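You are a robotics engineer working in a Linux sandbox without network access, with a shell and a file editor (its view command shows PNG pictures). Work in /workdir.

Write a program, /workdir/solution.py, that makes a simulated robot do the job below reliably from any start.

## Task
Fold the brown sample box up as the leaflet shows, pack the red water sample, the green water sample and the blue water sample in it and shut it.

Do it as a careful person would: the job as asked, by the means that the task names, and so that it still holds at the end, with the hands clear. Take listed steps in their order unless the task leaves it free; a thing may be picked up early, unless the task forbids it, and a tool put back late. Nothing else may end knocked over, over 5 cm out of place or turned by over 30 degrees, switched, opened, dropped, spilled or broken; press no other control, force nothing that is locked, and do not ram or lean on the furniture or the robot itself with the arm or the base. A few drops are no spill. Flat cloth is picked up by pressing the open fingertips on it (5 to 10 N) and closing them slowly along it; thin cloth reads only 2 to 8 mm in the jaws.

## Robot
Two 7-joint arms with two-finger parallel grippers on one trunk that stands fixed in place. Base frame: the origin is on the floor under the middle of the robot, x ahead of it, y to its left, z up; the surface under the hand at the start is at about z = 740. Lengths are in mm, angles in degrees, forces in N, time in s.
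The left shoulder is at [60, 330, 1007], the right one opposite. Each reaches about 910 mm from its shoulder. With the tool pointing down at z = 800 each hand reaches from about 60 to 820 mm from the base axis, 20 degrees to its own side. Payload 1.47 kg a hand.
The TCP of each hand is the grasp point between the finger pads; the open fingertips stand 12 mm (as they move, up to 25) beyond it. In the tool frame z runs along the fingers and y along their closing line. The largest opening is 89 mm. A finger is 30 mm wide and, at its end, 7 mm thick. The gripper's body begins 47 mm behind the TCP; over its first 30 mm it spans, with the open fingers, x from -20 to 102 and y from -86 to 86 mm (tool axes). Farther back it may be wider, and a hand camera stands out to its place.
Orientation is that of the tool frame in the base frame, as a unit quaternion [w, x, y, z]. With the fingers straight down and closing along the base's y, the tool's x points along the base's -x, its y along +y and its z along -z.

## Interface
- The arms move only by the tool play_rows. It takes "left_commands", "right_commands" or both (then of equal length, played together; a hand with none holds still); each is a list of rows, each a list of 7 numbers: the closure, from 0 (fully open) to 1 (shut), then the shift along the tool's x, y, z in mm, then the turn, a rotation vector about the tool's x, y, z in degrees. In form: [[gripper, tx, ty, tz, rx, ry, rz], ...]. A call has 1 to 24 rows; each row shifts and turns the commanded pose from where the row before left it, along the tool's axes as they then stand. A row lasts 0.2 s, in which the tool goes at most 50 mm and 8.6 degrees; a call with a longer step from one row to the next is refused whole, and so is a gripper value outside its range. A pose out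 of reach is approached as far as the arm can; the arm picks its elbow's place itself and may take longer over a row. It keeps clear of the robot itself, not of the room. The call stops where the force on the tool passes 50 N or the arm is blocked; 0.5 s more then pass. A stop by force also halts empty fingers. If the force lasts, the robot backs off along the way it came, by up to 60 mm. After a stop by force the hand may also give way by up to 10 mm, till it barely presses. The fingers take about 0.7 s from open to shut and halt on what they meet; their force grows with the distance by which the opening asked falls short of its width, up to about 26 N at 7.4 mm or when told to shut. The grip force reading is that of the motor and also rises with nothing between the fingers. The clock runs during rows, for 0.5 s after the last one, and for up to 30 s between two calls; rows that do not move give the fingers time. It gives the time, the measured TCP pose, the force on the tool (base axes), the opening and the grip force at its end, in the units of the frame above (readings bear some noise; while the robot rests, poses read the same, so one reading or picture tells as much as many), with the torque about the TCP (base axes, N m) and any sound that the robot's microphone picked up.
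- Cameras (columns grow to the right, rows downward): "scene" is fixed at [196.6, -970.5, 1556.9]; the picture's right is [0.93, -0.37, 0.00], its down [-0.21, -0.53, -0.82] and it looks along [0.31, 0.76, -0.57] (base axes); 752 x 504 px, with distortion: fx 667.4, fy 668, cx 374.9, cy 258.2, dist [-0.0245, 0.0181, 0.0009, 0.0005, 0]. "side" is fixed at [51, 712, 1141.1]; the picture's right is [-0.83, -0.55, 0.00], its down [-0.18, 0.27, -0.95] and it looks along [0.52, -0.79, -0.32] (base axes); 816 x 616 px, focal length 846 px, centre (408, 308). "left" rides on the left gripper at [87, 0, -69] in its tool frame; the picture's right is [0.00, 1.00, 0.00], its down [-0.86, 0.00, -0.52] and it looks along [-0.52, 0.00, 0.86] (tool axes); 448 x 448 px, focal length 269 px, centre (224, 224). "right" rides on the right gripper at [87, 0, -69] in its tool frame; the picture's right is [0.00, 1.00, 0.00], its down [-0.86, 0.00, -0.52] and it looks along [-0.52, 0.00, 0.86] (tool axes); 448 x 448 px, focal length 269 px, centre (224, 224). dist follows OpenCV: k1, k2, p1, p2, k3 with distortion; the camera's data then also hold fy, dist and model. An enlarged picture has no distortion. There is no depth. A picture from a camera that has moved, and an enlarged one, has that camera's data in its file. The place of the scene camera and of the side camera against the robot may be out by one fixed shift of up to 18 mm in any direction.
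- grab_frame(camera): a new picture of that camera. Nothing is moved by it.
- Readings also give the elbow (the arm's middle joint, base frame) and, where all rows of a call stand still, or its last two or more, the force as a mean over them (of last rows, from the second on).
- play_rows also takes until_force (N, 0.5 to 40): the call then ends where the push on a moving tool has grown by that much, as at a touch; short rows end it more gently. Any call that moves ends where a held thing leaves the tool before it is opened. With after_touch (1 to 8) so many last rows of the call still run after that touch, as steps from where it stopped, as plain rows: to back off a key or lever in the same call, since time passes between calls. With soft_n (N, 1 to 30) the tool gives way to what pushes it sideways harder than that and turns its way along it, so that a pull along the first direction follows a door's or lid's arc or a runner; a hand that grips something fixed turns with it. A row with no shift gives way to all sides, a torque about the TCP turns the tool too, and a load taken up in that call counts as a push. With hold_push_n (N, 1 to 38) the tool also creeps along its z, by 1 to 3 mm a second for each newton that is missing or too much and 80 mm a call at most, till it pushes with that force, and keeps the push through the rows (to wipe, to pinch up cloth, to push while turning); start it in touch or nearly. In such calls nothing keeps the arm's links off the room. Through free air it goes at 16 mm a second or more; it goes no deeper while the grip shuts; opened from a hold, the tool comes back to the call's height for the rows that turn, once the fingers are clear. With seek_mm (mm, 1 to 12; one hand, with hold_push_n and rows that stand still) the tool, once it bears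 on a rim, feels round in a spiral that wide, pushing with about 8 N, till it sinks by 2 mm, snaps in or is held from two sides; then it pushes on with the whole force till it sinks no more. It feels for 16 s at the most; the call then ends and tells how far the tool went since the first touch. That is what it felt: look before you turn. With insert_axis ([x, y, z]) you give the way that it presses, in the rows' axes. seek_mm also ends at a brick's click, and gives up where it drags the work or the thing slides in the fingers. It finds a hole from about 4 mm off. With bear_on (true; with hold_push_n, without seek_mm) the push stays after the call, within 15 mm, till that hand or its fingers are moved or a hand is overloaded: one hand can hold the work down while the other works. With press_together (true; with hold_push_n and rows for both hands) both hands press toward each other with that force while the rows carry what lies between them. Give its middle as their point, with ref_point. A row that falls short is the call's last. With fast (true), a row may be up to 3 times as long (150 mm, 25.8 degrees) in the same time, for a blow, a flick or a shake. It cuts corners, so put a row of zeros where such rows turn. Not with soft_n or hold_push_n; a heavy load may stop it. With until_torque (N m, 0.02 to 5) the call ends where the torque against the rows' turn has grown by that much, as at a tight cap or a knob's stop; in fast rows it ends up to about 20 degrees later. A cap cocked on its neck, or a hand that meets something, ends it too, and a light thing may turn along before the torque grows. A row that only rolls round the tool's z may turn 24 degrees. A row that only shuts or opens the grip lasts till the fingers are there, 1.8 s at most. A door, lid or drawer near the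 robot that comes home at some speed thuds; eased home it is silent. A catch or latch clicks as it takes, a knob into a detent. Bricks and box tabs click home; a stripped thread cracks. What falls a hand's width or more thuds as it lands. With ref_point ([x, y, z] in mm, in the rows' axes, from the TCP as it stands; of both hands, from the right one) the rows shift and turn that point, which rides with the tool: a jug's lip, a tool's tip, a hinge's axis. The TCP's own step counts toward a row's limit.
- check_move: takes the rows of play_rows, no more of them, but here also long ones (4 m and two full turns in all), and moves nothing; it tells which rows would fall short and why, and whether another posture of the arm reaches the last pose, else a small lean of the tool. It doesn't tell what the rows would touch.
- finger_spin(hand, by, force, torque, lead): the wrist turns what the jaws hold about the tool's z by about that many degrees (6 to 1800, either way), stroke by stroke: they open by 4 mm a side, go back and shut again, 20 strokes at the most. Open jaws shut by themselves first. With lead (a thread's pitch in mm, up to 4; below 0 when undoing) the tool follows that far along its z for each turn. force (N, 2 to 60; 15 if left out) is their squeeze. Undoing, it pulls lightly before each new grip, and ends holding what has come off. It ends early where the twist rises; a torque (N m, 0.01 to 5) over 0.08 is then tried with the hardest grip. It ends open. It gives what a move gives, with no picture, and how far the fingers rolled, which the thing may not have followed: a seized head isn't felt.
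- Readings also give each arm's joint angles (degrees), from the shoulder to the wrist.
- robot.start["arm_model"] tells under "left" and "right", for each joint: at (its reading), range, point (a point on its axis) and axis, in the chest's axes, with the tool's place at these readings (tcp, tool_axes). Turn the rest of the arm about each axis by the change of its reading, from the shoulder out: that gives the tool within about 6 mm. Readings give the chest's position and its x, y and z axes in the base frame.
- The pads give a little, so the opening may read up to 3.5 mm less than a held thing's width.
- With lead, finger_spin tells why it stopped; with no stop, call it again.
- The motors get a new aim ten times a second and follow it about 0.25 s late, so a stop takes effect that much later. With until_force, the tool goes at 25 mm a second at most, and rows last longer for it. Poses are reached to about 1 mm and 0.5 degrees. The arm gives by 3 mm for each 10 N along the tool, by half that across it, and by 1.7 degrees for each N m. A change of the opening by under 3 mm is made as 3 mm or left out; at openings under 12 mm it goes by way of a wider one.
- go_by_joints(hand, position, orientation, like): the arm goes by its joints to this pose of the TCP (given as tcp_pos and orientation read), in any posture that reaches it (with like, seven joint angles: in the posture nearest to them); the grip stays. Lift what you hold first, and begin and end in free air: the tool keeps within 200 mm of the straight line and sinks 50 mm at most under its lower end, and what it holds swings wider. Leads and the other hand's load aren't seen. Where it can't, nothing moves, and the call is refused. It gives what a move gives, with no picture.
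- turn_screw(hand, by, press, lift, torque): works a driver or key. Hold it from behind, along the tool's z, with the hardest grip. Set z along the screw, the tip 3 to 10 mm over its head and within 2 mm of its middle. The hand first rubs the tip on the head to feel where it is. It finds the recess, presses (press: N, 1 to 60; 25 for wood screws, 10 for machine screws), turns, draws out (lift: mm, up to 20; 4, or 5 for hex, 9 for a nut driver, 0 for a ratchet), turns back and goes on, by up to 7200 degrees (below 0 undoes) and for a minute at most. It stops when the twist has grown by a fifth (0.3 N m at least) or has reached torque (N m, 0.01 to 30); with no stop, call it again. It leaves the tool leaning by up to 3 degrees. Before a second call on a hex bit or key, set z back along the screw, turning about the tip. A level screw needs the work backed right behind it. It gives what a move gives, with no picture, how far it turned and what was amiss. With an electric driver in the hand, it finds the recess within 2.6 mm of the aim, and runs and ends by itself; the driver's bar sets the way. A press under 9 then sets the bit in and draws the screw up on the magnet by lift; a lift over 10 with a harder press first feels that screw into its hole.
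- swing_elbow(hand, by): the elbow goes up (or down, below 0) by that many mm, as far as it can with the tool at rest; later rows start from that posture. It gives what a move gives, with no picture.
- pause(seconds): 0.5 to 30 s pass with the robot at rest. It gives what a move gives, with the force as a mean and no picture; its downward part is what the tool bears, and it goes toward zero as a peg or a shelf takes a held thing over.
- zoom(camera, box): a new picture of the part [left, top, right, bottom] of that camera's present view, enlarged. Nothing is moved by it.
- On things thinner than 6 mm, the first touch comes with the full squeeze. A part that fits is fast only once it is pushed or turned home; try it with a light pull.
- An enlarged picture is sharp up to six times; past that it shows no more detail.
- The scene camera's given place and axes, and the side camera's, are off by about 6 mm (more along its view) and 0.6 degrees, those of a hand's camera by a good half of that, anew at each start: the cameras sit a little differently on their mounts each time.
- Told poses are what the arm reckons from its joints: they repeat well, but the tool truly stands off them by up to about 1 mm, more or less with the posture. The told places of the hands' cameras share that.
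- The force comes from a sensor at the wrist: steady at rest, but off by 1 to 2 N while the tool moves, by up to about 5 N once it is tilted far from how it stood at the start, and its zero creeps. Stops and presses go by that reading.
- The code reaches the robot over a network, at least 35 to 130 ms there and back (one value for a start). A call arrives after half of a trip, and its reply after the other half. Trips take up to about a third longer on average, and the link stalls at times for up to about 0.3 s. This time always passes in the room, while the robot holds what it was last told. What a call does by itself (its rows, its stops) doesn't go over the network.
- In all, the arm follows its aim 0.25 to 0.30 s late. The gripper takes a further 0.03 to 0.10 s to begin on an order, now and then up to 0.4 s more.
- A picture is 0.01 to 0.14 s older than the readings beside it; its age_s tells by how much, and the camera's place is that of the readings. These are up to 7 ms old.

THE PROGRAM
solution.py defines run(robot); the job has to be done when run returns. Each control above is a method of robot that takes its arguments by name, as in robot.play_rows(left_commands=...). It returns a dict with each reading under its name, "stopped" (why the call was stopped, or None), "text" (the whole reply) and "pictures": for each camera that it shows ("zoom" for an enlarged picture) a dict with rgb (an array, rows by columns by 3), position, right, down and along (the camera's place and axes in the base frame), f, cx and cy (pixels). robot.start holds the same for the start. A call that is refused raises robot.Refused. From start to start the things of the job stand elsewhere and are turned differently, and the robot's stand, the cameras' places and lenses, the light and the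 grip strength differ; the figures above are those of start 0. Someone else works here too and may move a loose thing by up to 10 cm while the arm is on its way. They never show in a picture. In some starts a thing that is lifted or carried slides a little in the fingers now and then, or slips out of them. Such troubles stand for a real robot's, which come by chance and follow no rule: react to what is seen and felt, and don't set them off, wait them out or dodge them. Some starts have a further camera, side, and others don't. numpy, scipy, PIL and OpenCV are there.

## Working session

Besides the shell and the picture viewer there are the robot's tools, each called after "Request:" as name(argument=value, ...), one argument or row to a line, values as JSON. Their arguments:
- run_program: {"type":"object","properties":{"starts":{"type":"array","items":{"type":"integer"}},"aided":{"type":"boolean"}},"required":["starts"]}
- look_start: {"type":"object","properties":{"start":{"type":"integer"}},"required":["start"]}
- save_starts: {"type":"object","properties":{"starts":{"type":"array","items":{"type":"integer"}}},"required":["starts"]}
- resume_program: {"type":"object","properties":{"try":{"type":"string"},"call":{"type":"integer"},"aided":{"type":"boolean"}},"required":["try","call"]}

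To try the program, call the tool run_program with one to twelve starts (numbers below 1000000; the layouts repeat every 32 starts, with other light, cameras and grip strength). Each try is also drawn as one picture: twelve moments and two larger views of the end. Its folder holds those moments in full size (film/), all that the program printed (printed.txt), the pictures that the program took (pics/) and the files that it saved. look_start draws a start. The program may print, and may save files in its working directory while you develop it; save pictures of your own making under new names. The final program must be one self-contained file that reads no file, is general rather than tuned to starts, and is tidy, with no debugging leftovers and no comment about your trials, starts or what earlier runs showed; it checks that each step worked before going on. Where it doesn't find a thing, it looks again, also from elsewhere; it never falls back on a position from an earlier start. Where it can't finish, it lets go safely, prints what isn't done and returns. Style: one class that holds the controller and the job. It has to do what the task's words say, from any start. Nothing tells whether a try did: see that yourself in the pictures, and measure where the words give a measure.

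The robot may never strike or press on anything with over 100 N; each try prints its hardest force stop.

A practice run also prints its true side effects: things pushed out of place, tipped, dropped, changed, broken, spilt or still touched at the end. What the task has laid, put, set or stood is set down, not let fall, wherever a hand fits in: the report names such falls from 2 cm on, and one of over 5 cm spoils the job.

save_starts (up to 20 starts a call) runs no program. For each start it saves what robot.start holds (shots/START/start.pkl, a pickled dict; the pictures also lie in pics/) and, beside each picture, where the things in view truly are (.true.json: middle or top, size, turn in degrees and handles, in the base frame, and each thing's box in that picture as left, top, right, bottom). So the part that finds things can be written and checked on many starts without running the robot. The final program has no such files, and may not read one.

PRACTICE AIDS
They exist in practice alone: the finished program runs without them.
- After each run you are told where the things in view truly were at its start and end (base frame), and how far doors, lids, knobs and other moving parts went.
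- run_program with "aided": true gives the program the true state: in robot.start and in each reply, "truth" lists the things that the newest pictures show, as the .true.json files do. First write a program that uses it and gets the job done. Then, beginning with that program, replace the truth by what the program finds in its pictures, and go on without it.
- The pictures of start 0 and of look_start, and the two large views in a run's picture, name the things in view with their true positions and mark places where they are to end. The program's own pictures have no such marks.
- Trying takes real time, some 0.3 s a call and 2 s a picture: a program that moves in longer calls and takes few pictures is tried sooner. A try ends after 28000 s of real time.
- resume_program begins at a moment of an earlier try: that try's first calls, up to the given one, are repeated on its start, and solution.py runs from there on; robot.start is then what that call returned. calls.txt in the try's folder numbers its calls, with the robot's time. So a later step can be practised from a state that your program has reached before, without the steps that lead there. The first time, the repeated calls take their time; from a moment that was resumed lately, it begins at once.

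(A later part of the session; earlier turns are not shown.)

```bash
cd /workdir && ls && wc -l src/*.py && cat src/40_lid.py
```

```text
brief.sh
build.py
detail.sh
dev
exp
last.sh
mk.sh
old
pics
pr.sh
runs
shots
solution.py
src
start0
sum.sh
truth.py
   226 src/00_head.py
   390 src/10_arms.py
    56 src/20_box.py
   331 src/25_see.py
   264 src/30_fold.py
   107 src/40_lid.py
   131 src/50_samples.py
   107 src/60_place.py
   184 src/70_job.py
     4 src/90_run.py
  1800 total

    # ---- The lid. The holding hand bears on the middle sample. ----

    def lid_holds(self):
        return self.hold_options([self.at(0, -12, SAMPLE)], self.way(0, -1), (50,), (0,))

    def raise_lid(self):
        """Lifts the lid by a wing, then pushes it over so that it stays upright."""
        out = self.way(0, 1)
        rising = self.stages([(8, 3), (30, 9), (90, 12), (90, 45)], 6.0)
        plans = list(itertools.product(SIDES, (0, 180)))
        flat = self.angles.get("back wall", 0.0) + self.angles.get("lid", 0.0) < 21

        def lift(side, camera):
            track = []
            for back, lid in np.linspace((0, 0), (45, 14), 13):
                point = self.folded(f"{side} wing", SIDES[side] * (LID_HALF + 13), 190, {"back wall": back, "lid": lid})
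                track.append(grip_pose(point, tool_axes(self.yaw + 90 + camera, (25 - back - lid) * out), 0.0))
            return track

        def push(camera, back, lid, inset=18.0):
            slope = back + lid
            lean = np.interp(slope, [70, 110], [20, 35])
            face = max(slope, 90 - lean)
            corner = self.folded("lid", 0, FLAP_HINGE, {"back wall": back, "lid": lid})
            point = corner + (2.0 * sin(face) - inset * cos(face)) * out - (CARD / 2 * cos(face) + inset * sin(face)) * UP
            return grip_pose(point + FINGER_HALF * (cos(lean) * out - sin(lean) * UP), tool_axes(self.yaw + 90 + camera, lean * out), 0.0)

        def work(hand, index):
            track = [push(plans[index][1], *row) for row in rising]
            point, axes, opening = track[0]
            if flat:
                lifted = lift(*plans[index])
                self.set_opening(hand, 0.0)
                self.stroke(hand, lifted[1:])
                self.move(hand, lifted[:4:-1])
                self.set_opening(hand, 36.0)
                self.move(hand, [self.shifted(hand, 55 * UP)], 15.0)
                self.move(hand, [(point + 45 * out + 90 * UP, axes, opening), (point + 40 * out, axes, opening)], 20.0)
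            self.move(hand, track[:1], 6.0)
            self.stroke(hand, track[1:])
            self.wait(8.0)
            self.move(hand, track[:-14:-2], 20.0)
            self.move(hand, [self.shifted(hand, 30 * out + 30 * UP)])

        options = []
        for plan in plans:
            track, (point, axes, opening) = lift(*plan), push(plan[1], *rising[0])
            lifting = [track[0][:2] + (36.0,), *track[4::4]] if flat else []
            options.append([*lifting, (point + 40 * out, axes, opening), *(push(plan[1], *row) for row in rising[::-4])])
        return self.step(options, self.lid_holds(), 14.0, work)

    def clamp_pose(self, camera, back, lid, opening=85.0):
        """The open hand behind the lid: its inner fingertip presses the lid, its outer pad ends behind the back wall."""
        out, slope = self.way(0, 1), back + lid
        hinge = self.folded("lid", 0, LID_HINGE, {"back wall": back})
        along, normal = cos(slope) * out + sin(slope) * UP, sin(slope) * out - cos(slope) * UP
        lean = min(np.interp(slope, [90, 130], [34, 30]), np.degrees(np.arcsin(min(1.0, (14 + 80 * sin(max(slope, 90))) / opening))))
        across = cos(lean) * out - sin(lean) * UP
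        clear = CARD / 2 + max(0.0, FINGER_THICK * across @ normal)
        reach = np.interp(slope, [90, 150], [100, 80])
        if slope > 150:
            reach = min(84.0, (self.at(0, HALF_Y + 1.0) - hinge - clear * normal - opening * across) @ out / cos(slope))
        point = hinge + reach * along + clear * normal
        return grip_pose(point, tool_axes(self.yaw + 90 + camera, lean * out), opening, -out)

    def tuck_pose(self, lid, flap, beyond, lean=8.0):
        """The shut hand in front of the lid, the inner edge of its tip on the flap's outer face or `beyond` it."""
        out, face = self.way(0, 1), 91.0 + lid + flap
        point = self.folded("flap", 0, FLAP_HINGE + 22.0, {"back wall": 91.0, "lid": lid, "flap": flap})
        point = point + (CARD / 2 - beyond) * (sin(face) * out - cos(face) * UP)
        return grip_pose(point - FINGER_HALF * (cos(lean) * out + sin(lean) * UP), tool_axes(self.yaw - 90, -lean * out), 0.0)

    def shut_lid(self):
        """One hand brings the lid down while the other bends the flap in behind the front wall, where it wedges."""
        out, cameras = self.way(0, 1), (90, 270)
        upright, lowered = self.stages([(50, 25), (90, 25), (91, 38)], 5.0), self.stages([(91, 38), (91, 68)], 5.0)
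        ready = self.tuck_pose(68, 50, -10)

        def entry(pose, shift):
            return pose[0] + shift * out, *pose[1:]

        def work(hand, index):
            camera, other = cameras[index], HANDS[hand == "left"]
            self.move(hand, [self.clamp_pose(camera, *row) for row in upright], 15.0)
            retreat = [self.tip_pose(self.at(0, y, z), -out, lean, 0) for y, z, lean in ((-15, 40, 50), (-45, 56, 42), (-95, 62, 24))]
            self.move(other, retreat + [entry(ready, -40)], 25.0)
            self.bearing.discard(other)
            if self.settle([other]):
                self.move(other, [entry(ready, -40)])
            self.stroke(hand, [self.clamp_pose(camera, *row) for row in lowered[1:]])
            self.move(other, [ready], 15.0)
            self.stroke(other, [self.tuck_pose(68, flap, beyond) for flap, beyond in np.linspace((52, 0), (102, TUCK), 12)])
            for lid, flap in np.linspace((68, 102), (75.5, 97), 4)[1:]:
                if self.play({hand: [self.clamp_pose(camera, 91, lid)], other: [self.tuck_pose(lid, flap, TUCK)]}):
                    raise Trouble("the flap does not go in")
            self.move(other, [self.shifted(other, -15 * out + 3 * UP)], 4.0)
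            self.move(other, [self.shifted(other, -30 * out + 40 * UP)], 15.0)
            self.stroke(hand, [self.clamp_pose(camera, 91, lid) for lid in np.linspace(79, 92, 8)])
            self.wait(3.0)
            self.move(hand, [self.shifted(hand, 5 * out + 8 * UP), self.shifted(hand, 10 * out + 70 * UP)], 8.0)

        options = [[entry(self.clamp_pose(camera, *upright[0]), 35),
                    *(self.clamp_pose(camera, *row) for row in ((70, 25), (91, 38), (91, 92), (91, 55), (91, 68)))]
                   for camera in cameras]
        tucks = [[entry(ready, -40), self.tuck_pose(68, 102, TUCK)]]
        return self.step(options, self.lid_holds(), 14.0, work, [tucks] * 2, held=3)
```

```bash
cd /workdir && cat src/70_job.py src/90_run.py && cat exp/lidwatch.py && cat build.py
```

```text
    # ---- Finding things, and the job itself. ----

    def look(self, viewpoint, spot=None, height=300.0):
        """Both hands' views of a spot (the middle of the box, unless given) from high above."""
        ahead, aside, spin = VIEWPOINTS[viewpoint % len(VIEWPOINTS)]
        x, y = np.clip(self.outline().mean(0) if spot is None else spot, (400, -130), (560, 130))
        goals = {hand: (vec(x + ahead, y - s * aside, self.table + height + 15), tool_axes(-s * spin), FULL_OPEN)
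                 for hand, s in SIDES.items()}
        with suppress(Trouble):
            self.travel(goals)
            if self.untwist(HANDS):
                self.travel(goals)
            self.raise_elbows()
        return [self.view(hand) for hand in HANDS]

    def note_samples(self, views, colours):
        """Notes where the views show these samples; returns those that they don't show."""
        sightings = {colour: self.sight_sample(views, colour) for colour in colours}
        self.samples.update({colour: sighting for colour, sighting in sightings.items() if sighting})
        return [colour for colour in colours if not sightings[colour]]

    def find_samples(self, colours):
        """Looks from one place after another until the samples are found."""
        spots = [self.samples[colours[0]][0]] * 3 if colours[0] in self.samples else []
        for viewpoint, spot in enumerate(spots + [(560, 130), (560, -130), (400, 130), (400, -130)] * 2):
            colours = self.note_samples(self.look(viewpoint, spot), colours)
            if not colours:
                return
        raise Trouble(f"the {colours[0]} sample cannot be found")

    def survey(self):
        """Finds the blank, the samples, the table's edges and the leaflet."""
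        views = [self.view(hand, self.robot.start["pictures"][hand]) for hand in HANDS]
        for spot, least in (((500, -30), 0.6), ((540, 60), 0.55), ((460, -100), 0.45)):
            for viewpoint in (1, 2, 0):
                views += self.look(viewpoint, spot, 320.0)
            self.mounts = {hand: np.zeros(6) for hand in HANDS}
            self.search_box(views, range(0, 360, 4))
            if self.fit_box(views, calibrate=True) > least:
                break
            views = []
        else:
            raise Trouble("the blank cannot be found")
        missing = self.note_samples(views, list(SLOTS))
        edges = [self.edge_cells(view) for view in views]
        self.find_table(edges)
        self.find_leaflet(edges)
        if missing:
            self.find_samples(missing)

    def hover(self, goals, hands):
        """Brings the hands over their goals and makes sure, by a close look, that the box is still where it was."""
        self.travel(goals)
        centre, yaw = self.centre, self.yaw
        with self.supposing():
            there = self.fit_box([self.view(hand) for hand in hands]) > 0.3 and self.is_near(centre, yaw, 4.0)
        if not there:
            self.check_box()
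            if not self.is_near(centre, yaw, 8.0):
                raise Trouble("the box has been moved")
            self.travel(goals)

    def is_near(self, centre, yaw, tolerance):
        return np.linalg.norm(self.centre - centre) < tolerance and abs(wrap(self.yaw - yaw)) < 0.4 * tolerance

    def check_box(self, guesses=({},), satisfied=lambda: True):
        """Measures the box and the samples, and looks from more places while the result does not satisfy."""
        views = []
        for viewpoint in range(6):
            views += self.look(viewpoint)
            if not self.locate_box(views, guesses, range(-60, 61, 4) if viewpoint < 2 else range(0, 360, 4)):
                views = []
                continue
            self.samples.update({colour: self.slots(colour)[0][:2] for colour in self.packed})
            self.unseen = self.note_samples(views, self.loose_samples())
            if satisfied() or len(views) > 5:
                return
        raise Trouble("the box cannot be found")

    def make_way(self):
        """Slides the box to where more of the next steps can be done, if there is such a place."""
        path = self.has_side_up() and self.better_place()
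        if path:
            self.drag(path)
            self.check_box()

    def fold(self, name):
        """One try at the next step."""
        if self.ease(0) <= 2.0:
            self.make_way()
        if name == "wall top":
            self.square_sides()
        step = self.step_for(name)
        choice = self.choose_pair(step)
        if choice is None:
            raise Trouble(f"the hands cannot both reach the {name}")
        for colour in self.loose_samples():
            if gap_between(choice.balls, self.sample_balls([colour])) < 6 or outside(self.outline(), [self.samples[colour][0]]) < 0:
                self.park(colour, [None])
        self.hover({choice.worker: step.options[choice.index][0], choice.holder: step.holds[choice.hold][0]}, HANDS)
        step = self.step_for(name)
        hold = step.holds[choice.hold][0]
        self.move(choice.holder, [hold], 30.0)
        self.bear_down(choice.holder, step.force)
        self.centre = self.centre + 0.5 * (self.pose(choice.holder)[0] - hold[0])[:2]
        step = self.step_for(name)
        self.move(choice.worker, step.options[choice.index][:1], 30.0)
        step.work(choice.worker, choice.index)
        with self.supposing(None, FOLDS[name][0]):
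            height = self.headroom()
        self.lift_off(HANDS, max(height, self.headroom()))

    def is_folded(self, name):
        """Looks whether a step is done. A front wall that stands, although its tabs did not click, is pressed once more."""
        goal, least = FOLDS[name]

        def bent():
            return sum(map(self.angles.get, goal)) > least

        self.check_box([goal, {crease: self.angles.get(crease, 0.0) for crease in goal}], bent)
        if name == "wall top" and bent():
            if not self.clicked and self.tab_presses < 2:
                return False
            self.angles.update(LOCKED)
        return bent()

    def let_go(self):
        """Sets down what is carried, opens what is shut on something and lifts both hands clear."""
        for hand in HANDS:
            self.resync(hand)
            if hand == self.carrier and self.pose(hand)[2] > self.aim[hand][2] + 3:
                self.touch(hand, (self.table + 10 - self.aim[hand][0][2]) * UP, 3.0, 4.0)
            if hand not in self.bearing and self.reading[hand + "_gripper_force"] > 8:
                self.set_opening(hand, min(self.pose(hand)[2] + 14, FULL_OPEN))
        self.carrier = None
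        for hand in sorted(HANDS, key=self.bearing.__contains__):
            self.lift_off([hand])

    def insist(self, what, attempt, done):
        """Tries until a look shows that it is done."""
        for _ in range(5):
            try:
                attempt()
            except (Trouble, self.robot.Refused) as trouble:
                print(f"While trying to {what}: {trouble}.")
                self.let_go()
            if done():
                return
        raise Trouble(f"could not {what}")

    def do_job(self):
        self.survey()
        if self.ease(1) > self.ease(0):
            self.todo[:2] = self.todo[1::-1]
        self.go_on()

    def go_on(self):
        while self.todo:
            name = self.todo[0]
            if len(self.todo) == len(FOLDS) - 1 or name == "back wall":
                self.insist("slide the box", self.make_way, lambda: True)
            for colour in self.loose_samples() if name == "back wall" else ():
                self.insist(f"pack the {colour} sample", lambda: self.pack(colour), lambda: self.is_packed(colour))
                self.packed.add(colour)
            self.insist(f"fold the {name}", lambda: self.fold(name), lambda: self.is_folded(name))
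            self.todo.pop(0)

    def is_packed(self, colour):
        self.check_box(satisfied=lambda: self.in_slot(colour))
        return self.in_slot(colour)

    def run(self):
        try:
            self.do_job()
            print("The box is folded, packed and shut.")
        except Exception as trouble:
            undone = [f"folding the {name}" for name in self.todo] + [f"packing the {colour} sample" for colour in self.loose_samples()]
            print(f"Stopped: {trouble}. Not done: {', '.join(undone)}.")
        try:
            self.let_go()
            self.travel({hand: self.rest_pose(hand) for hand in HANDS})
        except (Trouble, self.robot.Refused) as trouble:
            print(f"The hands stay where they are: {trouble}.")


def run(robot):
    BoxPacker(robot).run()
class Watch(Dev):
    on = False

    def play(self, tracks, **o):
        stop = super().play(tracks, **o)
        if self.on:
            self.robot.grab_frame(camera="scene")
            a = self.true_angles()
            c = vec(*self.th["box"]["centre"][:2]) - self.centre
            self.log("## peek", " ".join(f"{SHORT[k]}={a.get(k, -1):.0f}" for k in ("back wall", "lid", "flap", "left wing", "right wing")), f"box {c @ self.way(1, 0)[:2]:.1f} {c @ self.way(0, 1)[:2]:.1f}")
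        return stop

    def bear_down(self, hand, force):
        super().bear_down(hand, force)
        self.on = True

    def stroke(self, hand, track):
        for k in range(0, len(track), 4 if self.on else 99):
            super().stroke(hand, track[k:k + (4 if self.on else 99)])

    def lift_off(self, hands, height=None):
        super().lift_off(hands, height)
        self.on = False

    def insist(self, what, attempt, done):
        self.save()
        self.log("#### ", what)
        attempt()
        if not done():
            raise Trouble("once")


def run(robot):
    Watch(robot, RESUME).run()
#!/usr/bin/env python3
"""build.py            -> final program
build.py dev [guided] [RUN CALL] [extra.py] -> dev program (resuming from the state saved in RUN at CALL)"""
import sys,glob,pickle,os
parts=[open(p).read() for p in sorted(glob.glob('/workdir/src/[0-8]*.py'))]
a=sys.argv[1:]
if a:
    parts.append(open('/workdir/dev/devsub.py').read())
    resume='None'
    runs=[x for x in a if x.startswith('runs/')]
    if runs:
        call=int(a[a.index(runs[0])+1]); states=pickle.load(open(f'/workdir/{runs[0]}/dev.pkl','rb'))[1]
        k=max(c for c in states if c<=call); print('state of call',k,states[k]['todo'][:1])
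        resume=f'({call}, pickle.loads({pickle.dumps(states[k])!r}))'
    parts.append(f'''

Dev.guided = {'guided' in a}
RESUME = {resume}
if RESUME:
    Dev.do_job = Dev.go_on


def run(robot):
    Dev(robot, RESUME).run()
''')
    parts+=['\n\n'+open(x).read() for x in a if x.endswith('.py')]
else:
    parts.append(open('/workdir/src/90_run.py').read())
open(os.environ.get('OUT','/workdir/solution.py'),'w').write(''.join(parts))
compile(''.join(parts),'solution.py','exec')
```

Request:
resume_program(
  try="runs/064_start3075",
  call=523,
  aided=true,
)

```text
start 3075: the program ran to its end; ended at 1016 s after 74 calls; force stops 0; side effects: none; picture: runs/065_start3075/film.png
truly, at the start (base frame, mm): brown sample box middle [411.0, -29.0, 741.0], turned -90.0 degrees; red water sample middle [525.0, -215.0, 754.0], turned 37.0 degrees; brown sample box inside top [412.0, -29.0, 743.0], turned -90.0 degrees; green water sample middle [722.0, -172.0, 754.0], turned 161.0 degrees; blue water sample middle [650.0, 210.0, 754.0], turned 4.0 degrees; brown sample box right back ear middle [498.0, -132.0, 741.0], turned to 0.0 degrees (shut 90.0, open 0.0); brown sample box left lid wing middle [585.0, 64.0, 741.0], turned to 0.0 degrees (shut 90.0, open 0.0); brown sample box left back ear middle [498.0, 74.0, 741.0], turned to 0.0 degrees (shut 90.0, open 0.0); brown sample box right side middle [411.0, -132.0, 741.0], turned to 0.0 degrees (shut 90.0, open 0.0); brown sample box right lid wing middle [585.0, -122.0, 741.0], turned to 0.0 degrees (shut 90.0, open 0.0); brown sample box lid middle [582.0, -29.0, 741.0], turned to -0.0 degrees (shut 90.0, open 0.0); brown sample box left side middle [411.0, 74.0, 741.0], turned to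 0.0 degrees (shut 90.0, open 0.0); brown sample box right front ear middle [320.0, -132.0, 741.0], turned to -0.0 degrees (shut 90.0, open 0.0); brown sample box back wall middle [499.0, -29.0, 741.0], turned to -0.0 degrees (shut 90.0, open 0.0); brown sample box lid flap middle [660.0, -29.0, 741.0], turned to 0.0 degrees (shut 90.0, open 0.0); brown sample box front wall middle [322.0, -29.0, 741.0], turned to -0.0 degrees (shut 90.0, open 0.0)
truly, at the end (base frame, mm): brown sample box middle [407.0, -131.0, 741.0], turned -32.0 degrees; red water sample middle [368.0, -101.0, 757.0], turned 58.0 degrees; brown sample box inside top [408.0, -129.0, 743.0], turned -32.0 degrees; green water sample middle [413.0, -121.0, 757.0], turned -121.0 degrees; blue water sample middle [448.0, -148.0, 757.0], turned 56.0 degrees; brown sample box wall top middle [373.0, -184.0, 785.0], turned to 79.1 degrees (shut 90.0, open 0.0); brown sample box right front ear middle [419.0, -213.0, 763.0], turned to 89.6 degrees (shut 90.0, open 0.0); brown sample box front wall middle [371.0, -187.0, 763.0], turned to 89.4 degrees (shut 90.0, open 0.0); brown sample box inner wall middle [375.0, -181.0, 765.0], turned to 99.8 degrees (shut 90.0, open 0.0); brown sample box left front ear middle [327.0, -155.0, 762.0], turned to 89.6 degrees (shut 90.0, open 0.0); brown sample box lid flap middle [433.0, -89.0, 904.0], turned to 44.3 degrees (shut 90.0, open 0.0); brown sample box right side middle [475.0, -174.0, 763.0], turned to 90.7 degrees (shut 90.0, open 0.0); brown sample box right lid wing middle [505.0, -119.0, 834.0], turned to 92.3 degrees (shut 90.0, open 0.0); brown sample box left side middle [339.0, -87.0, 763.0], turned to 91.6 degrees (shut 90.0, open 0.0); brown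 sample box lid middle [449.0, -64.0, 835.0], turned to 51.5 degrees (shut 90.0, open 0.0); brown sample box left lid wing middle [375.0, -37.0, 834.0], turned to 89.2 degrees (shut 90.0, open 0.0)
truly, parts that move: brown sample box right back ear turns from 90 (shut) to 0 (open) degrees: 0 at the start, -47.5 to 156.9 on the way, 87.9 at the end; brown sample box left lid wing turns from 90 (shut) to 0 (open) degrees: 0 at the start, 0 to 159.4 on the way, 89.2 at the end; brown sample box left back ear turns from 90 (shut) to 0 (open) degrees: 0 at the start, -68.4 to 160.9 on the way, 90.5 at the end; brown sample box right side turns from 90 (shut) to 0 (open) degrees: 0 at the start, 0 to 151.4 on the way, 90.7 at the end; brown sample box right lid wing turns from 90 (shut) to 0 (open) degrees: 0 at the start, 0 to 158.5 on the way, 92.3 at the end; brown sample box lid turns from 90 (shut) to 0 (open) degrees: -0 at the start, -0.4 to 87.7 on the way, 51.5 at the end; brown sample box left side turns from 90 (shut) to 0 (open) degrees: 0 at the start, 0 to 157.4 on the way, 91.6 at the end; brown sample box right front ear turns from 90 (shut) to 0 (open) degrees: -0 at the start, -47.6 to 163.3 on the way, 89.6 at the end
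Stopped: once. Not done: folding the lid.
```

```bash
cd /workdir && cut -c1-220 runs/065_start3075/log.txt | tail -150
```

```text
[524 936s] ####  fold the lid
[525 938s] 10 l tip [  0.2 198.1 229.4] e [ 0.1  0.1 -0.1] F [ 0.1 -0.3  1. ] w 84.8 85.0 g 0.0
[525 938s] 10 r tip [  0.   -2.2 225.6] e [-0.   0.1 -0.3] F [-0.1 -0.8  0.1] w 0.0 0.0 g 22.9
[527 938s] ## agreement 0.56 0.7 -0.1
[527 938s] ## hover at [458.3 -56.8] -30.8  err [0.3 1.2] 0.2  true Ls=92 Rs=91 Lf=90 Rf=90 Lb=90 A=89 B=79 C=100 D=51 L=51 Lw=90 Rw=94 F=32
[528 940s]  6 r tip [ 1.6 -2.1 45.7] e [ 1.5  0.2 -0.5] F [-0.1 -1.   0.3] w 0.0 0.0 g 22.8
[528 940s] ## pair 23 left 1 right 0
[529 942s]  5 r tip [ 2.1 -0.6 38.5] e [ 2.   1.5 -7.9] F [-2.4 -4.3 14.4] w 0.0 0.0 g 22.3
[530 943s]  4 l tip [  0.8 198.6 130.7] e [1.  0.8 0.8] F [0.2 0.1 1.2] w 84.8 85.0 g 0.1
[531 943s] ## peek D=51 L=51 F=32 Lw=90 Rw=94 box -0.6 -2.0
[532 944s]  1 l tip [  1.  198.2 104.8] e [ 0.9  0.3 -0.2] F [ 0.2 -0.1  1. ] w 84.8 85.0 g 0.0
[533 944s] ## peek D=51 L=51 F=32 Lw=90 Rw=94 box -0.6 -2.0
[534 946s]  4 l tip [  0.8 151.8 109.3] e [ 0.7  0.4 -0.6] F [ 0.1 -0.2  0.7] w 84.8 85.0 g 0.0
[535 946s] ## peek D=51 L=51 F=32 Lw=90 Rw=94 box -0.6 -2.0
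[536 947s]  4 l tip [  0.9 103.4 116.2] e [0.8 0.6 0.2] F [0.3 0.2 0.8] w 84.8 85.0 g 0.2
[537 947s] ## peek D=51 L=52 F=32 Lw=90 Rw=94 box -0.6 -2.0
[538 948s]  4 l tip [  0.9  62.9 102.7] e [ 0.9  0.8 -0.4] F [0.2 0.1 1. ] w 84.8 85.0 g 0.1
[539 948s] ## peek D=51 L=62 F=32 Lw=90 Rw=94 box -0.6 -2.0
[540 950s]  2 l tip [ 1.8 54.2 97.3] e [1.7 3.3 3.7] F [0.5 1.8 5.5] w 86.4 85.0 g 2.6
[541 950s] ## peek D=65 L=63 F=32 Lw=90 Rw=94 box -0.6 -2.0
[542 951s]  4 r tip [ -0.6 -50.1  65.2] e [-0.6 -0.3 -1.1] F [-0.2 -0.8 -0.5] w 0.0 0.0 g 22.4
[543 951s] ## peek D=65 L=63 F=32 Lw=90 Rw=94 box -0.6 -2.0
[544 953s]  4 r tip [  -0.3 -129.3   85.6] e [-0.3 -0.4  0.1] F [ 0.  -0.7 -0.4] w 0.0 0.0 g 22.9
[545 953s] ## peek D=66 L=63 F=32 Lw=90 Rw=93 box -0.6 -2.0
[546 954s]  4 l tip [ 6.2 40.7 77. ] e [ 5.9  6.8 11.8] F [ 0.2  5.6 17.1] w 83.2 85.0 g 0.0
[547 954s] ## peek D=67 L=62 F=32 Lw=89 Rw=93 box -0.6 -2.0
[548 955s]  2 l tip [ 1.5 32.9 53.9] e [1.4 1.9 1.3] F [-0.6  1.5  3.9] w 86.4 85.0 g 1.3
[549 955s] ## peek D=67 L=62 F=32 Lw=89 Rw=93 box -6.3 -47.2
[550 956s]  3 r tip [ -1.  -88.9  84.7] e [-0.9  0.1 -0.8] F [-0.1 -0.2  0. ] w 0.0 0.0 g 22.7
[551 956s] ## peek D=67 L=62 F=32 Lw=89 Rw=93 box -6.3 -47.2
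[552 958s]  4 r tip [ -0.5 -80.   69.5] e [-0.6 -0.7 -1. ] F [ 0.6 -2.9  0.7] w 0.0 0.0 g 22.4
[553 958s] ## peek D=65 L=63 F=48 Lw=89 Rw=93 box -6.3 -47.2
[554 959s]  4 r tip [ -0.8 -72.8  64.4] e [-0.8 -1.5 -1. ] F [ 1.5 -3.4  0.5] w 0.0 0.0 g 22.4
[555 959s] ## peek D=60 L=65 F=61 Lw=89 Rw=93 box -6.3 -47.2
[556 961s]  4 r tip [ -0.2 -63.8  62.4] e [-0.2 -2.  -1.4] F [ 1.  -4.4  0.9] w 0.0 0.0 g 22.8
[557 961s] ## peek D=56 L=67 F=71 Lw=89 Rw=93 box -6.6 -48.6
[558 962s]  1 l tip [ 1.8 35.3 52.3] e [1.6 5.6 1.6] F [-2.5  5.8  5.8] w 84.8 85.0 g 0.1
[558 962s]  1 r tip [  0.1 -64.8  57.8] e [ 0.1 -1.5 -1. ] F [ 1.3 -3.9  0.8] w 0.0 0.0 g 23.2
[559 962s] ## peek D=54 L=69 F=76 Lw=89 Rw=93 box -6.1 -49.4
[560 962s]  1 l tip [ 2.4 34.1 53. ] e [2.3 5.3 3.8] F [-2.   5.2  8. ] w 84.8 85.0 g 0.0
[560 962s]  1 r tip [  0.1 -66.   53.1] e [ 0.2 -1.3 -0.6] F [ 1.6 -3.6  0.9] w 0.0 0.0 g 23.4
[561 962s] ## peek D=54 L=69 F=85 Lw=89 Rw=93 box -6.5 -50.8
[562 963s]  1 l tip [ 3.5 33.8 54.1] e [3.3 5.6 6.1] F [-1.8  6.  11.6] w 85.3 85.0 g 0.0
[562 963s]  1 r tip [  0.3 -66.9  48.6] e [ 0.3 -1.3  0.1] F [ 2.5 -3.2  1.4] w 0.0 0.0 g 23.3
[563 963s] ## peek D=55 L=69 F=94 Lw=89 Rw=92 box -5.8 -53.9
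[564 965s]  4 r tip [ -1.2 -80.3  51.2] e [-1.3  0.5 -0.3] F [-0.9  0.3  1.7] w 0.0 0.0 g 22.3
[565 965s] ## peek D=56 L=69 F=84 Lw=89 Rw=92 box -6.2 -61.1
[566 966s]  4 r tip [  -1.3 -111.3   89.9] e [-1.3 -0.5 -1.5] F [-0.5 -0.1 -0.7] w 0.0 0.0 g 22.8
[567 966s] ## peek D=57 L=67 F=45 Lw=89 Rw=92 box -5.9 -77.2
[568 968s]  4 l tip [ 1.4 27.2 42.8] e [1.3 0.9 0.5] F [-0.6  1.5  3.3] w 86.0 85.0 g 0.6
[569 968s] ## peek D=59 L=67 F=45 Lw=89 Rw=92 box -7.0 -87.2
[570 969s]  4 l tip [ 3.  30.  42.5] e [2.8 4.9 5.3] F [-2.8  5.8 11.1] w 86.8 85.0 g 2.5
[571 969s] ## peek D=59 L=67 F=44 Lw=89 Rw=92 box -7.0 -87.2
[573 974s]  4 l tip [ 1.1 32.6 59.7] e [ 1.   1.1 -0.2] F [0.2 0.  0.5] w 84.8 85.0 g 0.0
[574 974s] ## peek D=63 L=57 F=44 Lw=89 Rw=92 box -7.1 -90.8
[575 975s]  4 l tip [ 0.9 34.5 91. ] e [0.8 0.4 0.1] F [ 0.2 -0.2  0.2] w 84.8 85.0 g 0.1
[576 975s] ## peek D=55 L=53 F=44 Lw=89 Rw=92 box -7.1 -90.8
[577 976s]  2 l tip [  0.3  36.  106.3] e [ 0.2  0.7 -0.1] F [ 0.4 -0.   0.4] w 84.8 85.0 g 0.1
[578 976s] ## peek D=53 L=52 F=44 Lw=89 Rw=92 box -7.1 -90.8
[579 978s]  3 l tip [  0.7  35.6 208.3] e [0.6 0.3 0.4] F [ 0.4 -0.2  0.3] w 84.8 85.0 g 0.1
[579 978s]  3 r tip [  -0.9 -109.7  202.9] e [-0.9  1.  -0.9] F [-0.5 -0.7 -0.7] w 0.0 0.0 g 22.7
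[580 978s] ## peek D=52 L=52 F=44 Lw=89 Rw=92 box -7.1 -90.8
[582 980s]  1 r tip [  -0.9 -109.6  204.4] e [0.  0.  0.6] F [-0.5 -0.4 -0.4] w 0.0 0.0 g 22.5
[583 983s]  8 l tip [-123.8  174.9  303.4] e [0.7 0.8 0.5] F [ 0.4 -0.2  0.4] w 88.8 88.9 g 0.1
[583 983s]  8 r tip [  69.3 -151.7  303.7] e [-0.5  0.8  0.8] F [-0.3 -0.3 -0.8] w 88.8 88.9 g 0.0
[583 983s] elbows (array([  70.,  367., 1302.]), array([0., 0., 0.]), 38) (array([  38., -359., 1302.]), array([0., 0., 0.]), 22)
[586 991s] 16 l tip [-112.1  207.5  302.6] e [ 0.6  0.6 -0.3] F [ 0.4 -0.2  0.4] w 88.8 88.9 g 0.1
[586 991s] 16 r tip [ 132.9 -180.9  303.9] e [0.1 1.2 1. ] F [-0.7 -0.3 -0.7] w 88.8 88.9 g 0.0
[589 998s] ## UNTWIST [ 105.   -25.8  -60.3  112.9  -22.6   81.1 -109. ] [  73.6  -48.1  -51.9  121.8  -36.1   92.1 -128.6] [ -18.   -46.4    1.   145.9    1.1   80.5 -141.3] [ -18.2  -46.7    1.3  146.1    1.    80.5 -1
[590 1000s]  5 l tip [-113.4  207.5  300.7] e [-0.6  0.6 -2.2] F [ 0.4 -0.4  0.3] w 88.8 88.9 g 0.0
[590 1000s]  5 r tip [ 133.4 -181.6  302.7] e [ 0.7  0.4 -0.2] F [-0.1 -0.6 -0.5] w 88.8 88.9 g 0.1
[591 1002s] elbows (array([  43.,  304., 1303.]), array([0., 0., 0.]), 31) (array([  -2., -323., 1298.]), array([0., 0., 0.]), 3)
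[594 1009s] 11 l tip [-54.7 179.3 302.3] e [-0.1 -0.9 -0.6] F [ 0.2 -0.2  0.6] w 88.8 88.9 g 0.0
[594 1009s] 11 r tip [117.  -89.5 302.6] e [-0.   0.3 -0.3] F [-0.2 -0.2 -0.6] w 88.8 88.9 g 0.1
[594 1009s] elbows (array([ 112.,  300., 1299.]), array([0., 0., 0.]), 5) (array([  32., -280., 1299.]), array([0., 0., 0.]), 54)
[596 1009s] ## check3 0.38  at [ 406.5 -129.5] -32.3 D=53 L=51 err [-0.5  1.1] 0.0  true Ls=92 Rs=91 Lf=90 Rf=90 Lb=90 Rb=88 A=89 B=79 C=100 D=52 L=52 Lw=89 Rw=92 F=44
[597 1016s]  6 l tip [-373.3  390.3  266.8] e [ 0.   0.  -1.1] F [ 0.7 -0.2  0.6] w 88.8 88.9 g 0.0
[597 1016s]  6 r tip [  55.1 -285.4  268.6] e [0.4 0.1 0.7] F [-0.3 -0.8 -0.7] w 88.8 88.9 g 0.1
[597 1016s] ## END ['lid']
```

View /workdir/runs/065_start3075/film.png

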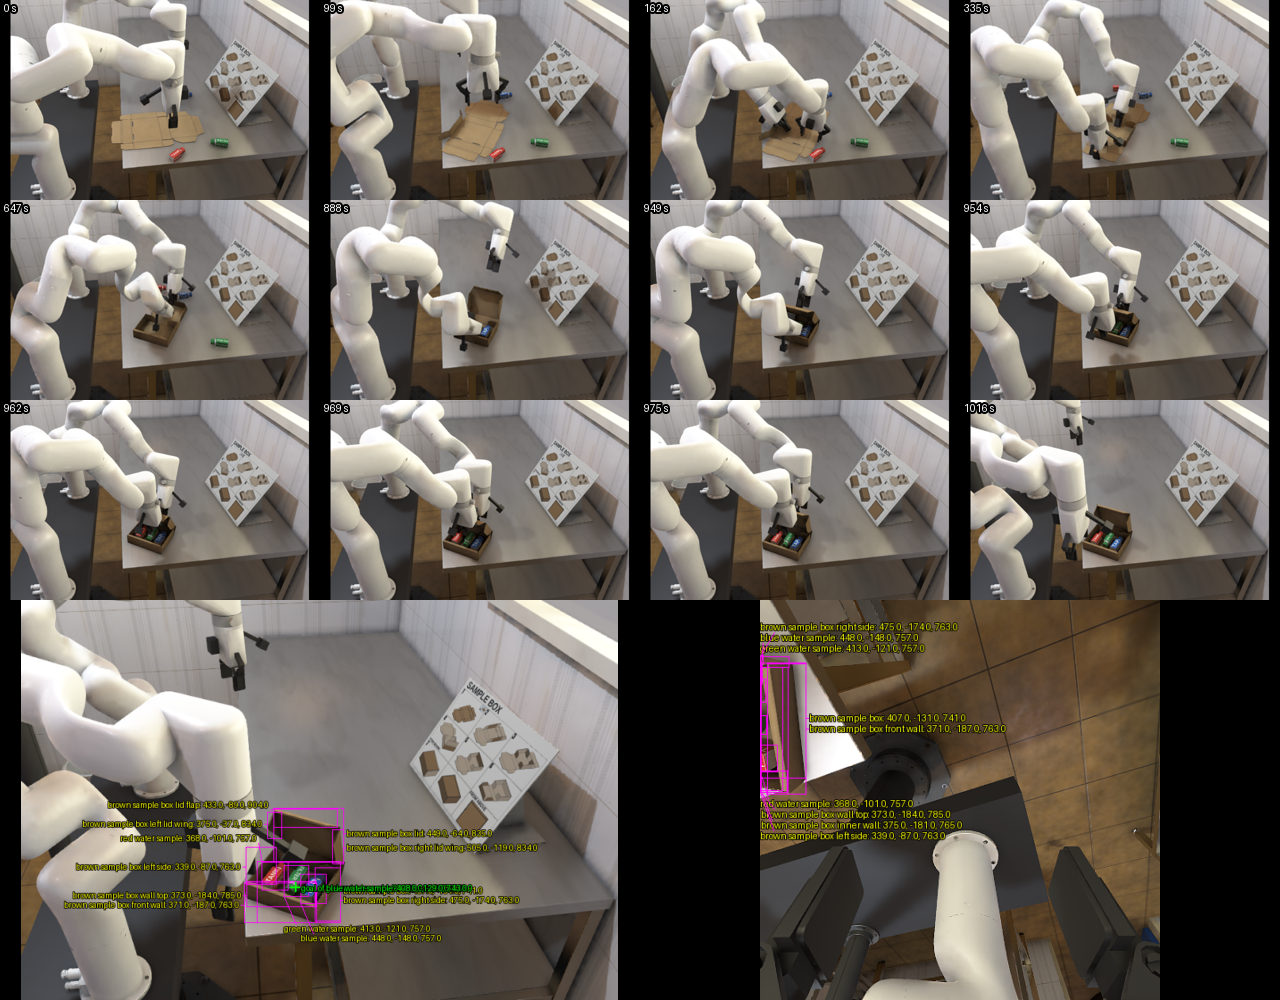

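```bash
cd /workdir && cat src/00_head.py src/20_box.py
```

```text
"""Folds the sample box, packs the three water samples and shuts it.

Box frame: origin on the table under the middle of the box's floor, x across the blank, y towards the lid, z up.
Lengths are in mm, angles in degrees, forces in N.
"""
import itertools
import re
from contextlib import contextmanager, suppress
from types import SimpleNamespace

import cv2
import numpy as np
from scipy import ndimage, optimize
from scipy.spatial import distance
from scipy.spatial.transform import Rotation

HANDS = ("left", "right")
SHOULDERS = {"left": (60.0, 330.0), "right": (60.0, -330.0)}
UP = np.array([0.0, 0.0, 1.0])
TABLE = 740.0
FULL_OPEN = 88.9
FINGER_HALF, FINGER_THICK = 15.0, 7.0
HOLD, BITE, SEAT = 28.0, 9.5, 40.0  # forces: holding the blank, catching an edge, seating the tabs
GIVE_ACROSS, GIVE_ALONG = 0.53, 0.3  # mm that a fingertip yields per newton
ROOMY = 10.0  # the gap between the arms from which on they may move at speed

CARD = 2.6
HALF_X, HALF_Y, WALL = 81.5, 66.5, 43.0
EAR_HINGE = 63.3
LID_HALF, LID_HINGE, FLAP_HINGE = 77.0, 109.6, 232.6
TUCK = 7.0  # how far the flap is pushed beyond its place, for what card and fingers yield
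SAMPLE, SAMPLE_LENGTH = 28.0, 75.0
SLOTS = {"red": -45.0, "green": 0.0, "blue": 45.0}
SIDE_GRIP, ANY_GRIP = (0, 180), (0, 90, 180, 270)  # headings of the hand's camera from a held sample's axis
SIDES = {"left": -1, "right": 1}
EARS = [f"{side} {end} ear" for end in ("back", "front") for side in SIDES]
LOCKED = dict.fromkeys(["front wall", "wall top", "inner wall", "left side", "right side", *EARS], 90.0)  # once the tabs are in

# The steps in their order, named after the panel that they move: the angles at which they leave the creases,
# and the least sum of these angles with which the step counts as done.
FOLDS = {
    **{f"{side} side": ({f"{side} side": 88.0}, 74.0) for side in SIDES},
    **{ear: ({ear: 90.0}, 70.0) for ear in EARS},
    "inner wall": ({"wall top": 12.0, "inner wall": 78.0}, 60.0),
    "front wall": ({"front wall": 51.0, "wall top": 12.0, "inner wall": 78.0}, 105.0),
    "wall top": ({"front wall": 90.0, "wall top": 90.0, "inner wall": 90.0}, 230.0),
    **{f"{side} wing": ({f"{side} wing": 94.0}, 72.0) for side in SIDES},
    "flap": ({"flap": 54.0}, 36.0),
    "back wall": ({"back wall": 49.0, "lid": 23.0}, 52.0),
    "lid": ({"back wall": 88.0, "lid": 94.0}, 170.0),
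}

# Places from which the hands look at a spot: how far ahead of it, how far to their own side, and their heading.
VIEWPOINTS = ((-30, 190, 90), (0, 230, 200), (40, 160, 20))


def blank_panels():
    """Each panel's parent, a point on its crease, the way from the crease to its edge, and its outline when flat."""
    def mirrored(half):
        return half + [(-x, y) for x, y in reversed(half)]

    panels = {
        "floor": (None, (0, 0), (1, 0), mirrored([(81.5, -66.5), (81.5, 66.5)])),
        "front wall": ("floor", (0, -66.5), (0, -1), mirrored([(83, -109.6), (83, -66.5)])),
        "wall top": ("front wall", (0, -109.6), (0, -1), mirrored([(79, -116.5), (79, -109.6)])),
        "inner wall": ("wall top", (0, -116.5), (0, -1),
                       mirrored([(28, -158.5), (28, -161.3), (62, -161.3), (62, -158.5), (76, -158.5), (79, -116.5)])),
        "back wall": ("floor", (0, 66.5), (0, 1), mirrored([(81.5, 66.5), (81.5, 109.6)])),
        "lid": ("back wall", (0, 109.6), (0, 1), mirrored([(77, 109.6), (77, 232.6)])),
        "flap": ("lid", (0, 232.6), (0, 1), mirrored([(72, 232.6), (61, 267)])),
    }
    for name, s in (("left", -1), ("right", 1)):
        for part, parent, crease, out, outline in (
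                ("side", "floor", (81.5, 0), (1, 0), [(81.5, -63.3), (124.5, -63.3), (124.5, 63.3), (81.5, 63.3)]),
                ("front ear", name + " side", (103, -63.3), (0, -1),
                 [(84.5, -119.6), (113, -119.6), (123, -100), (123, -63.3), (84.5, -63.3)]),
                ("back ear", name + " side", (103, 63.3), (0, 1),
                 [(84.5, 63.3), (123, 63.3), (123, 94), (113, 113), (84.5, 113)]),
                ("wing", "lid", (77, 186), (1, 0),
                 [(77, 114), (87, 118.5), (97, 128.5), (107.5, 144), (112, 160), (112, 213), (77, 226)])):
            panels[f"{name} {part}"] = (parent, (s * crease[0], crease[1]), (s * out[0], out[1]),
                                        [(s * x, y) for x, y in outline[::s]])
    return panels


def rim_points(panels):
    """Points along the outlines of the flat panels: the panel's number, the point and the way the outline runs."""
    rows = []
    for number, (_, _, _, outline) in enumerate(panels.values()):
        corners = np.array(outline, float)
        for a, b in zip(corners, np.roll(corners, -1, axis=0)):
            length = np.linalg.norm(b - a)
            count = int(length / 6)
            rows += [(number, *(a + (b - a) * (k + 0.5) / count), 0, *(b - a) / length, 0) for k in range(count)]
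    rows = np.array(rows)
    return rows[:, 0].astype(int), rows[:, 1:4], rows[:, 4:7]


def rim_creases(panels):
    """For each rim point, the number of the panel on whose crease it lies; 0 on a cut edge."""
    creases = np.zeros(len(RIM_PANEL), int)
    for number, (parent, crease, out, _) in list(enumerate(panels.values()))[1:]:
        creases[np.isin(RIM_PANEL, (number, NAMES.index(parent))) & (np.abs((RIM_POINT[:, :2] - crease) @ out) < 0.1)] = number
    return creases


def panel_chart(panels):
    """The flat blank, a cell a millimetre with the origin at (300, 300): each cell's panel number, or -1."""
    chart = np.full((600, 600), -1, np.int16)
    for number, (_, _, _, outline) in enumerate(panels.values()):
        cv2.fillPoly(chart, [np.int32(np.round(outline)) + 300], number)
    return chart


PANELS = blank_panels()
NAMES = list(PANELS)
RIM_PANEL, RIM_POINT, RIM_WAY = rim_points(PANELS)
RIM_CREASE, CHART = rim_creases(PANELS), panel_chart(PANELS)
# Points round the coloured parts of a lying sample: its label, and the rim of its cap.
SAMPLE_POINTS = np.array([*((x, y, z) for x, z in ((-36, 27.5), (18, 27.5), (18, 0.5), (-16, 0.5)) for y in (-13.5, 13.5)),
                          *((37.5, 11 * np.cos(a), 14 + 11 * np.sin(a)) for a in np.arange(12) * np.pi / 6)])
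CELL = 4.0
MAP = np.stack(np.meshgrid(np.arange(120, 1040, CELL), np.arange(-600, 600, CELL)), -1)


class Trouble(Exception):
    """A step that could not be completed."""


def vec(*values):
    return np.array(values, float)


def unit(v):
    return np.asarray(v, float) / np.linalg.norm(v)


def sin(angle):
    return np.sin(np.radians(angle))


def cos(angle):
    return np.cos(np.radians(angle))


def wrap(angle):
    return (angle + 180.0) % 360.0 - 180.0


def heading(v):
    return float(np.degrees(np.arctan2(v[1], v[0])))


def level(angle):
    return vec(cos(angle), sin(angle), 0.0)


def turn(rotvec):
    return Rotation.from_rotvec(rotvec, degrees=True).as_matrix()


def turn_of(matrix):
    return Rotation.from_matrix(matrix).as_rotvec(degrees=True)


def tool_axes(spin, lean=(0.0, 0.0, 0.0)):
    """Fingers down with the camera towards the heading `spin`, then the wrist leant along the level vector `lean`."""
    x = level(spin)
    return turn(np.cross(UP, lean)) @ np.column_stack([x, np.cross(-UP, x), -UP])


def spin_and_lean(axes):
    side = np.cross(UP, -axes[:, 2])
    size = np.linalg.norm(side)
    tilt = side / size * np.degrees(np.arctan2(size, -axes[2, 2])) if size > 1e-9 else np.zeros(3)
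    return heading(turn(-tilt) @ axes[:, 0]), np.cross(tilt, UP)


def tip_reach(opening):
    """How far the fingertips stand beyond the TCP: the fingers swing on 55 mm links."""
    return np.sqrt(55.0 ** 2 - (opening / 2 - 9.0) ** 2) - 30.0


def grip_pose(point, axes, opening, towards=None):
    """The pose that brings the middle between the tips to `point`, or the pad's end of the finger lying `towards`."""
    offset = axes[:, 2] * tip_reach(opening)
    if towards is not None:
        offset = offset + axes[:, 1] * np.sign(axes[:, 1] @ towards) * opening / 2
    return point - offset, axes, opening


def hand_balls(opening):
    """Balls (x, y, z, radius) in the tool frame that cover the hand."""
    half, tip = opening / 2, tip_reach(opening)
    balls = [(87, 0, -76, 21), (60, 0, -100, 10), (-50, 0, -112, 27), (0, 0, -66, 22), (0, 0, -135, 42),
             (0, 0, -170, 43), (0, 0, -210, 45), (0, 0, -250, 47)]
    for s in (-1, 1):
        balls += [(x, s * (half + 4), tip - 6, 6) for x in (-9, 0, 9)]
        balls += [(x, s * (half + 7), tip - back, 8) for x in (-7, 7) for back in (16, 29)]
        balls += [(0, s * (half + 12), tip - 44, 14), (0, s * (half + 26), tip - 59, 13),
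                  (0, s * (44 + 0.66 * half), -50 - 0.2 * half, 13), (0, s * 31, -68, 24), (0, s * 22, -102, 33)]
    return np.array(balls, float)


def pick(image, pixels):
    """The image's values at fractional (column, row) places; zero outside it."""
    return ndimage.map_coordinates(image, [pixels[..., 1], pixels[..., 0]], order=1)


def slope_of(image):
    return np.stack(np.gradient(image)[::-1], -1)


def gap_between(a, b):
    a, b = a.reshape(-1, 4), b.reshape(-1, 4)
    return float((distance.cdist(a[:, :3], b[:, :3]) - a[:, 3:] - b[:, 3]).min())


def outside(polygon, points):
    """How far level points lie outside a convex polygon."""
    return vec(*(-cv2.pointPolygonTest(polygon, (float(x), float(y)), True) for x, y in points))


class BoxPacker:
    """The controller of both arms, and the job."""


    # ---- The box as it stands. ----

    def at(self, x, y, z=0.0):
        """A point of the box frame in the base frame."""
        return vec(*self.centre, self.table) + self.way(x, y, z)

    def way(self, x, y, z=0.0):
        return x * level(self.yaw) + y * level(self.yaw + 90) + z * UP

    def frames(self, angles=None):
        """For each panel, the rotation and shift that take it from the flat blank to its place in the base frame."""
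        angles = {**self.angles, **(angles or {})}
        bends = turn([vec(out[1], -out[0], 0) * angles.get(name, 0.0) for name, (_, _, out, _) in PANELS.items()])
        frames = {None: (turn(self.yaw * UP), self.at(0, 0, CARD / 2))}
        for (name, (parent, crease, _, _)), bend in zip(PANELS.items(), bends):
            (rotation, shift), pivot = frames[parent], vec(*crease, 0)
            frames[name] = rotation @ bend, shift + rotation @ (pivot - bend @ pivot)
        return np.array([frames[name][0] for name in PANELS]), np.array([frames[name][1] for name in PANELS])

    def placed(self, panels, points, angles=None):
        """Where points of the numbered panels of the flat blank are now."""
        rotations, shifts = self.frames(angles)
        return np.einsum("nij,...nj->...ni", rotations[panels], points) + shifts[panels]

    def folded(self, name, x, y, angles=None):
        return self.placed([NAMES.index(name)], vec(x, y, 0)[None], angles)[0]

    def box_balls(self, over=10.0):
        """Small balls along the edges of the panels that stand off the table."""
        points = self.placed(RIM_PANEL, RIM_POINT)
        points = np.vstack([points[points[:, 2] > self.table + over], vec(0, 0, 0)])
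        return np.column_stack([points, np.full(len(points), 2.0)])

    def has_side_up(self):
        return any(self.angles.get(f"{side} side", 0.0) > 60 for side in SIDES)

    def headroom(self):
        """A height over the table at which a hand passes over everything on it."""
        return max(70.0, self.placed(RIM_PANEL, RIM_POINT)[:, 2].max() - self.table + 22)

    def outline(self):
        """The corners of the box as seen from above, a convex polygon."""
        return cv2.convexHull(self.placed(RIM_PANEL, RIM_POINT)[:, :2].astype(np.float32))[:, 0]

    @contextmanager
    def supposing(self, place=None, angles=None):
        """For planning: as if the box stood at `place` (x, y, yaw), folded to `angles`."""
        true = self.centre, self.yaw, self.angles, dict(self.samples)
        if place is not None:
            self.centre, self.yaw = vec(*place[:2]), place[2]
        self.angles = {**self.angles, **(angles or {})}
        try:
            yield
        finally:
            self.centre, self.yaw, self.angles, self.samples = true
```

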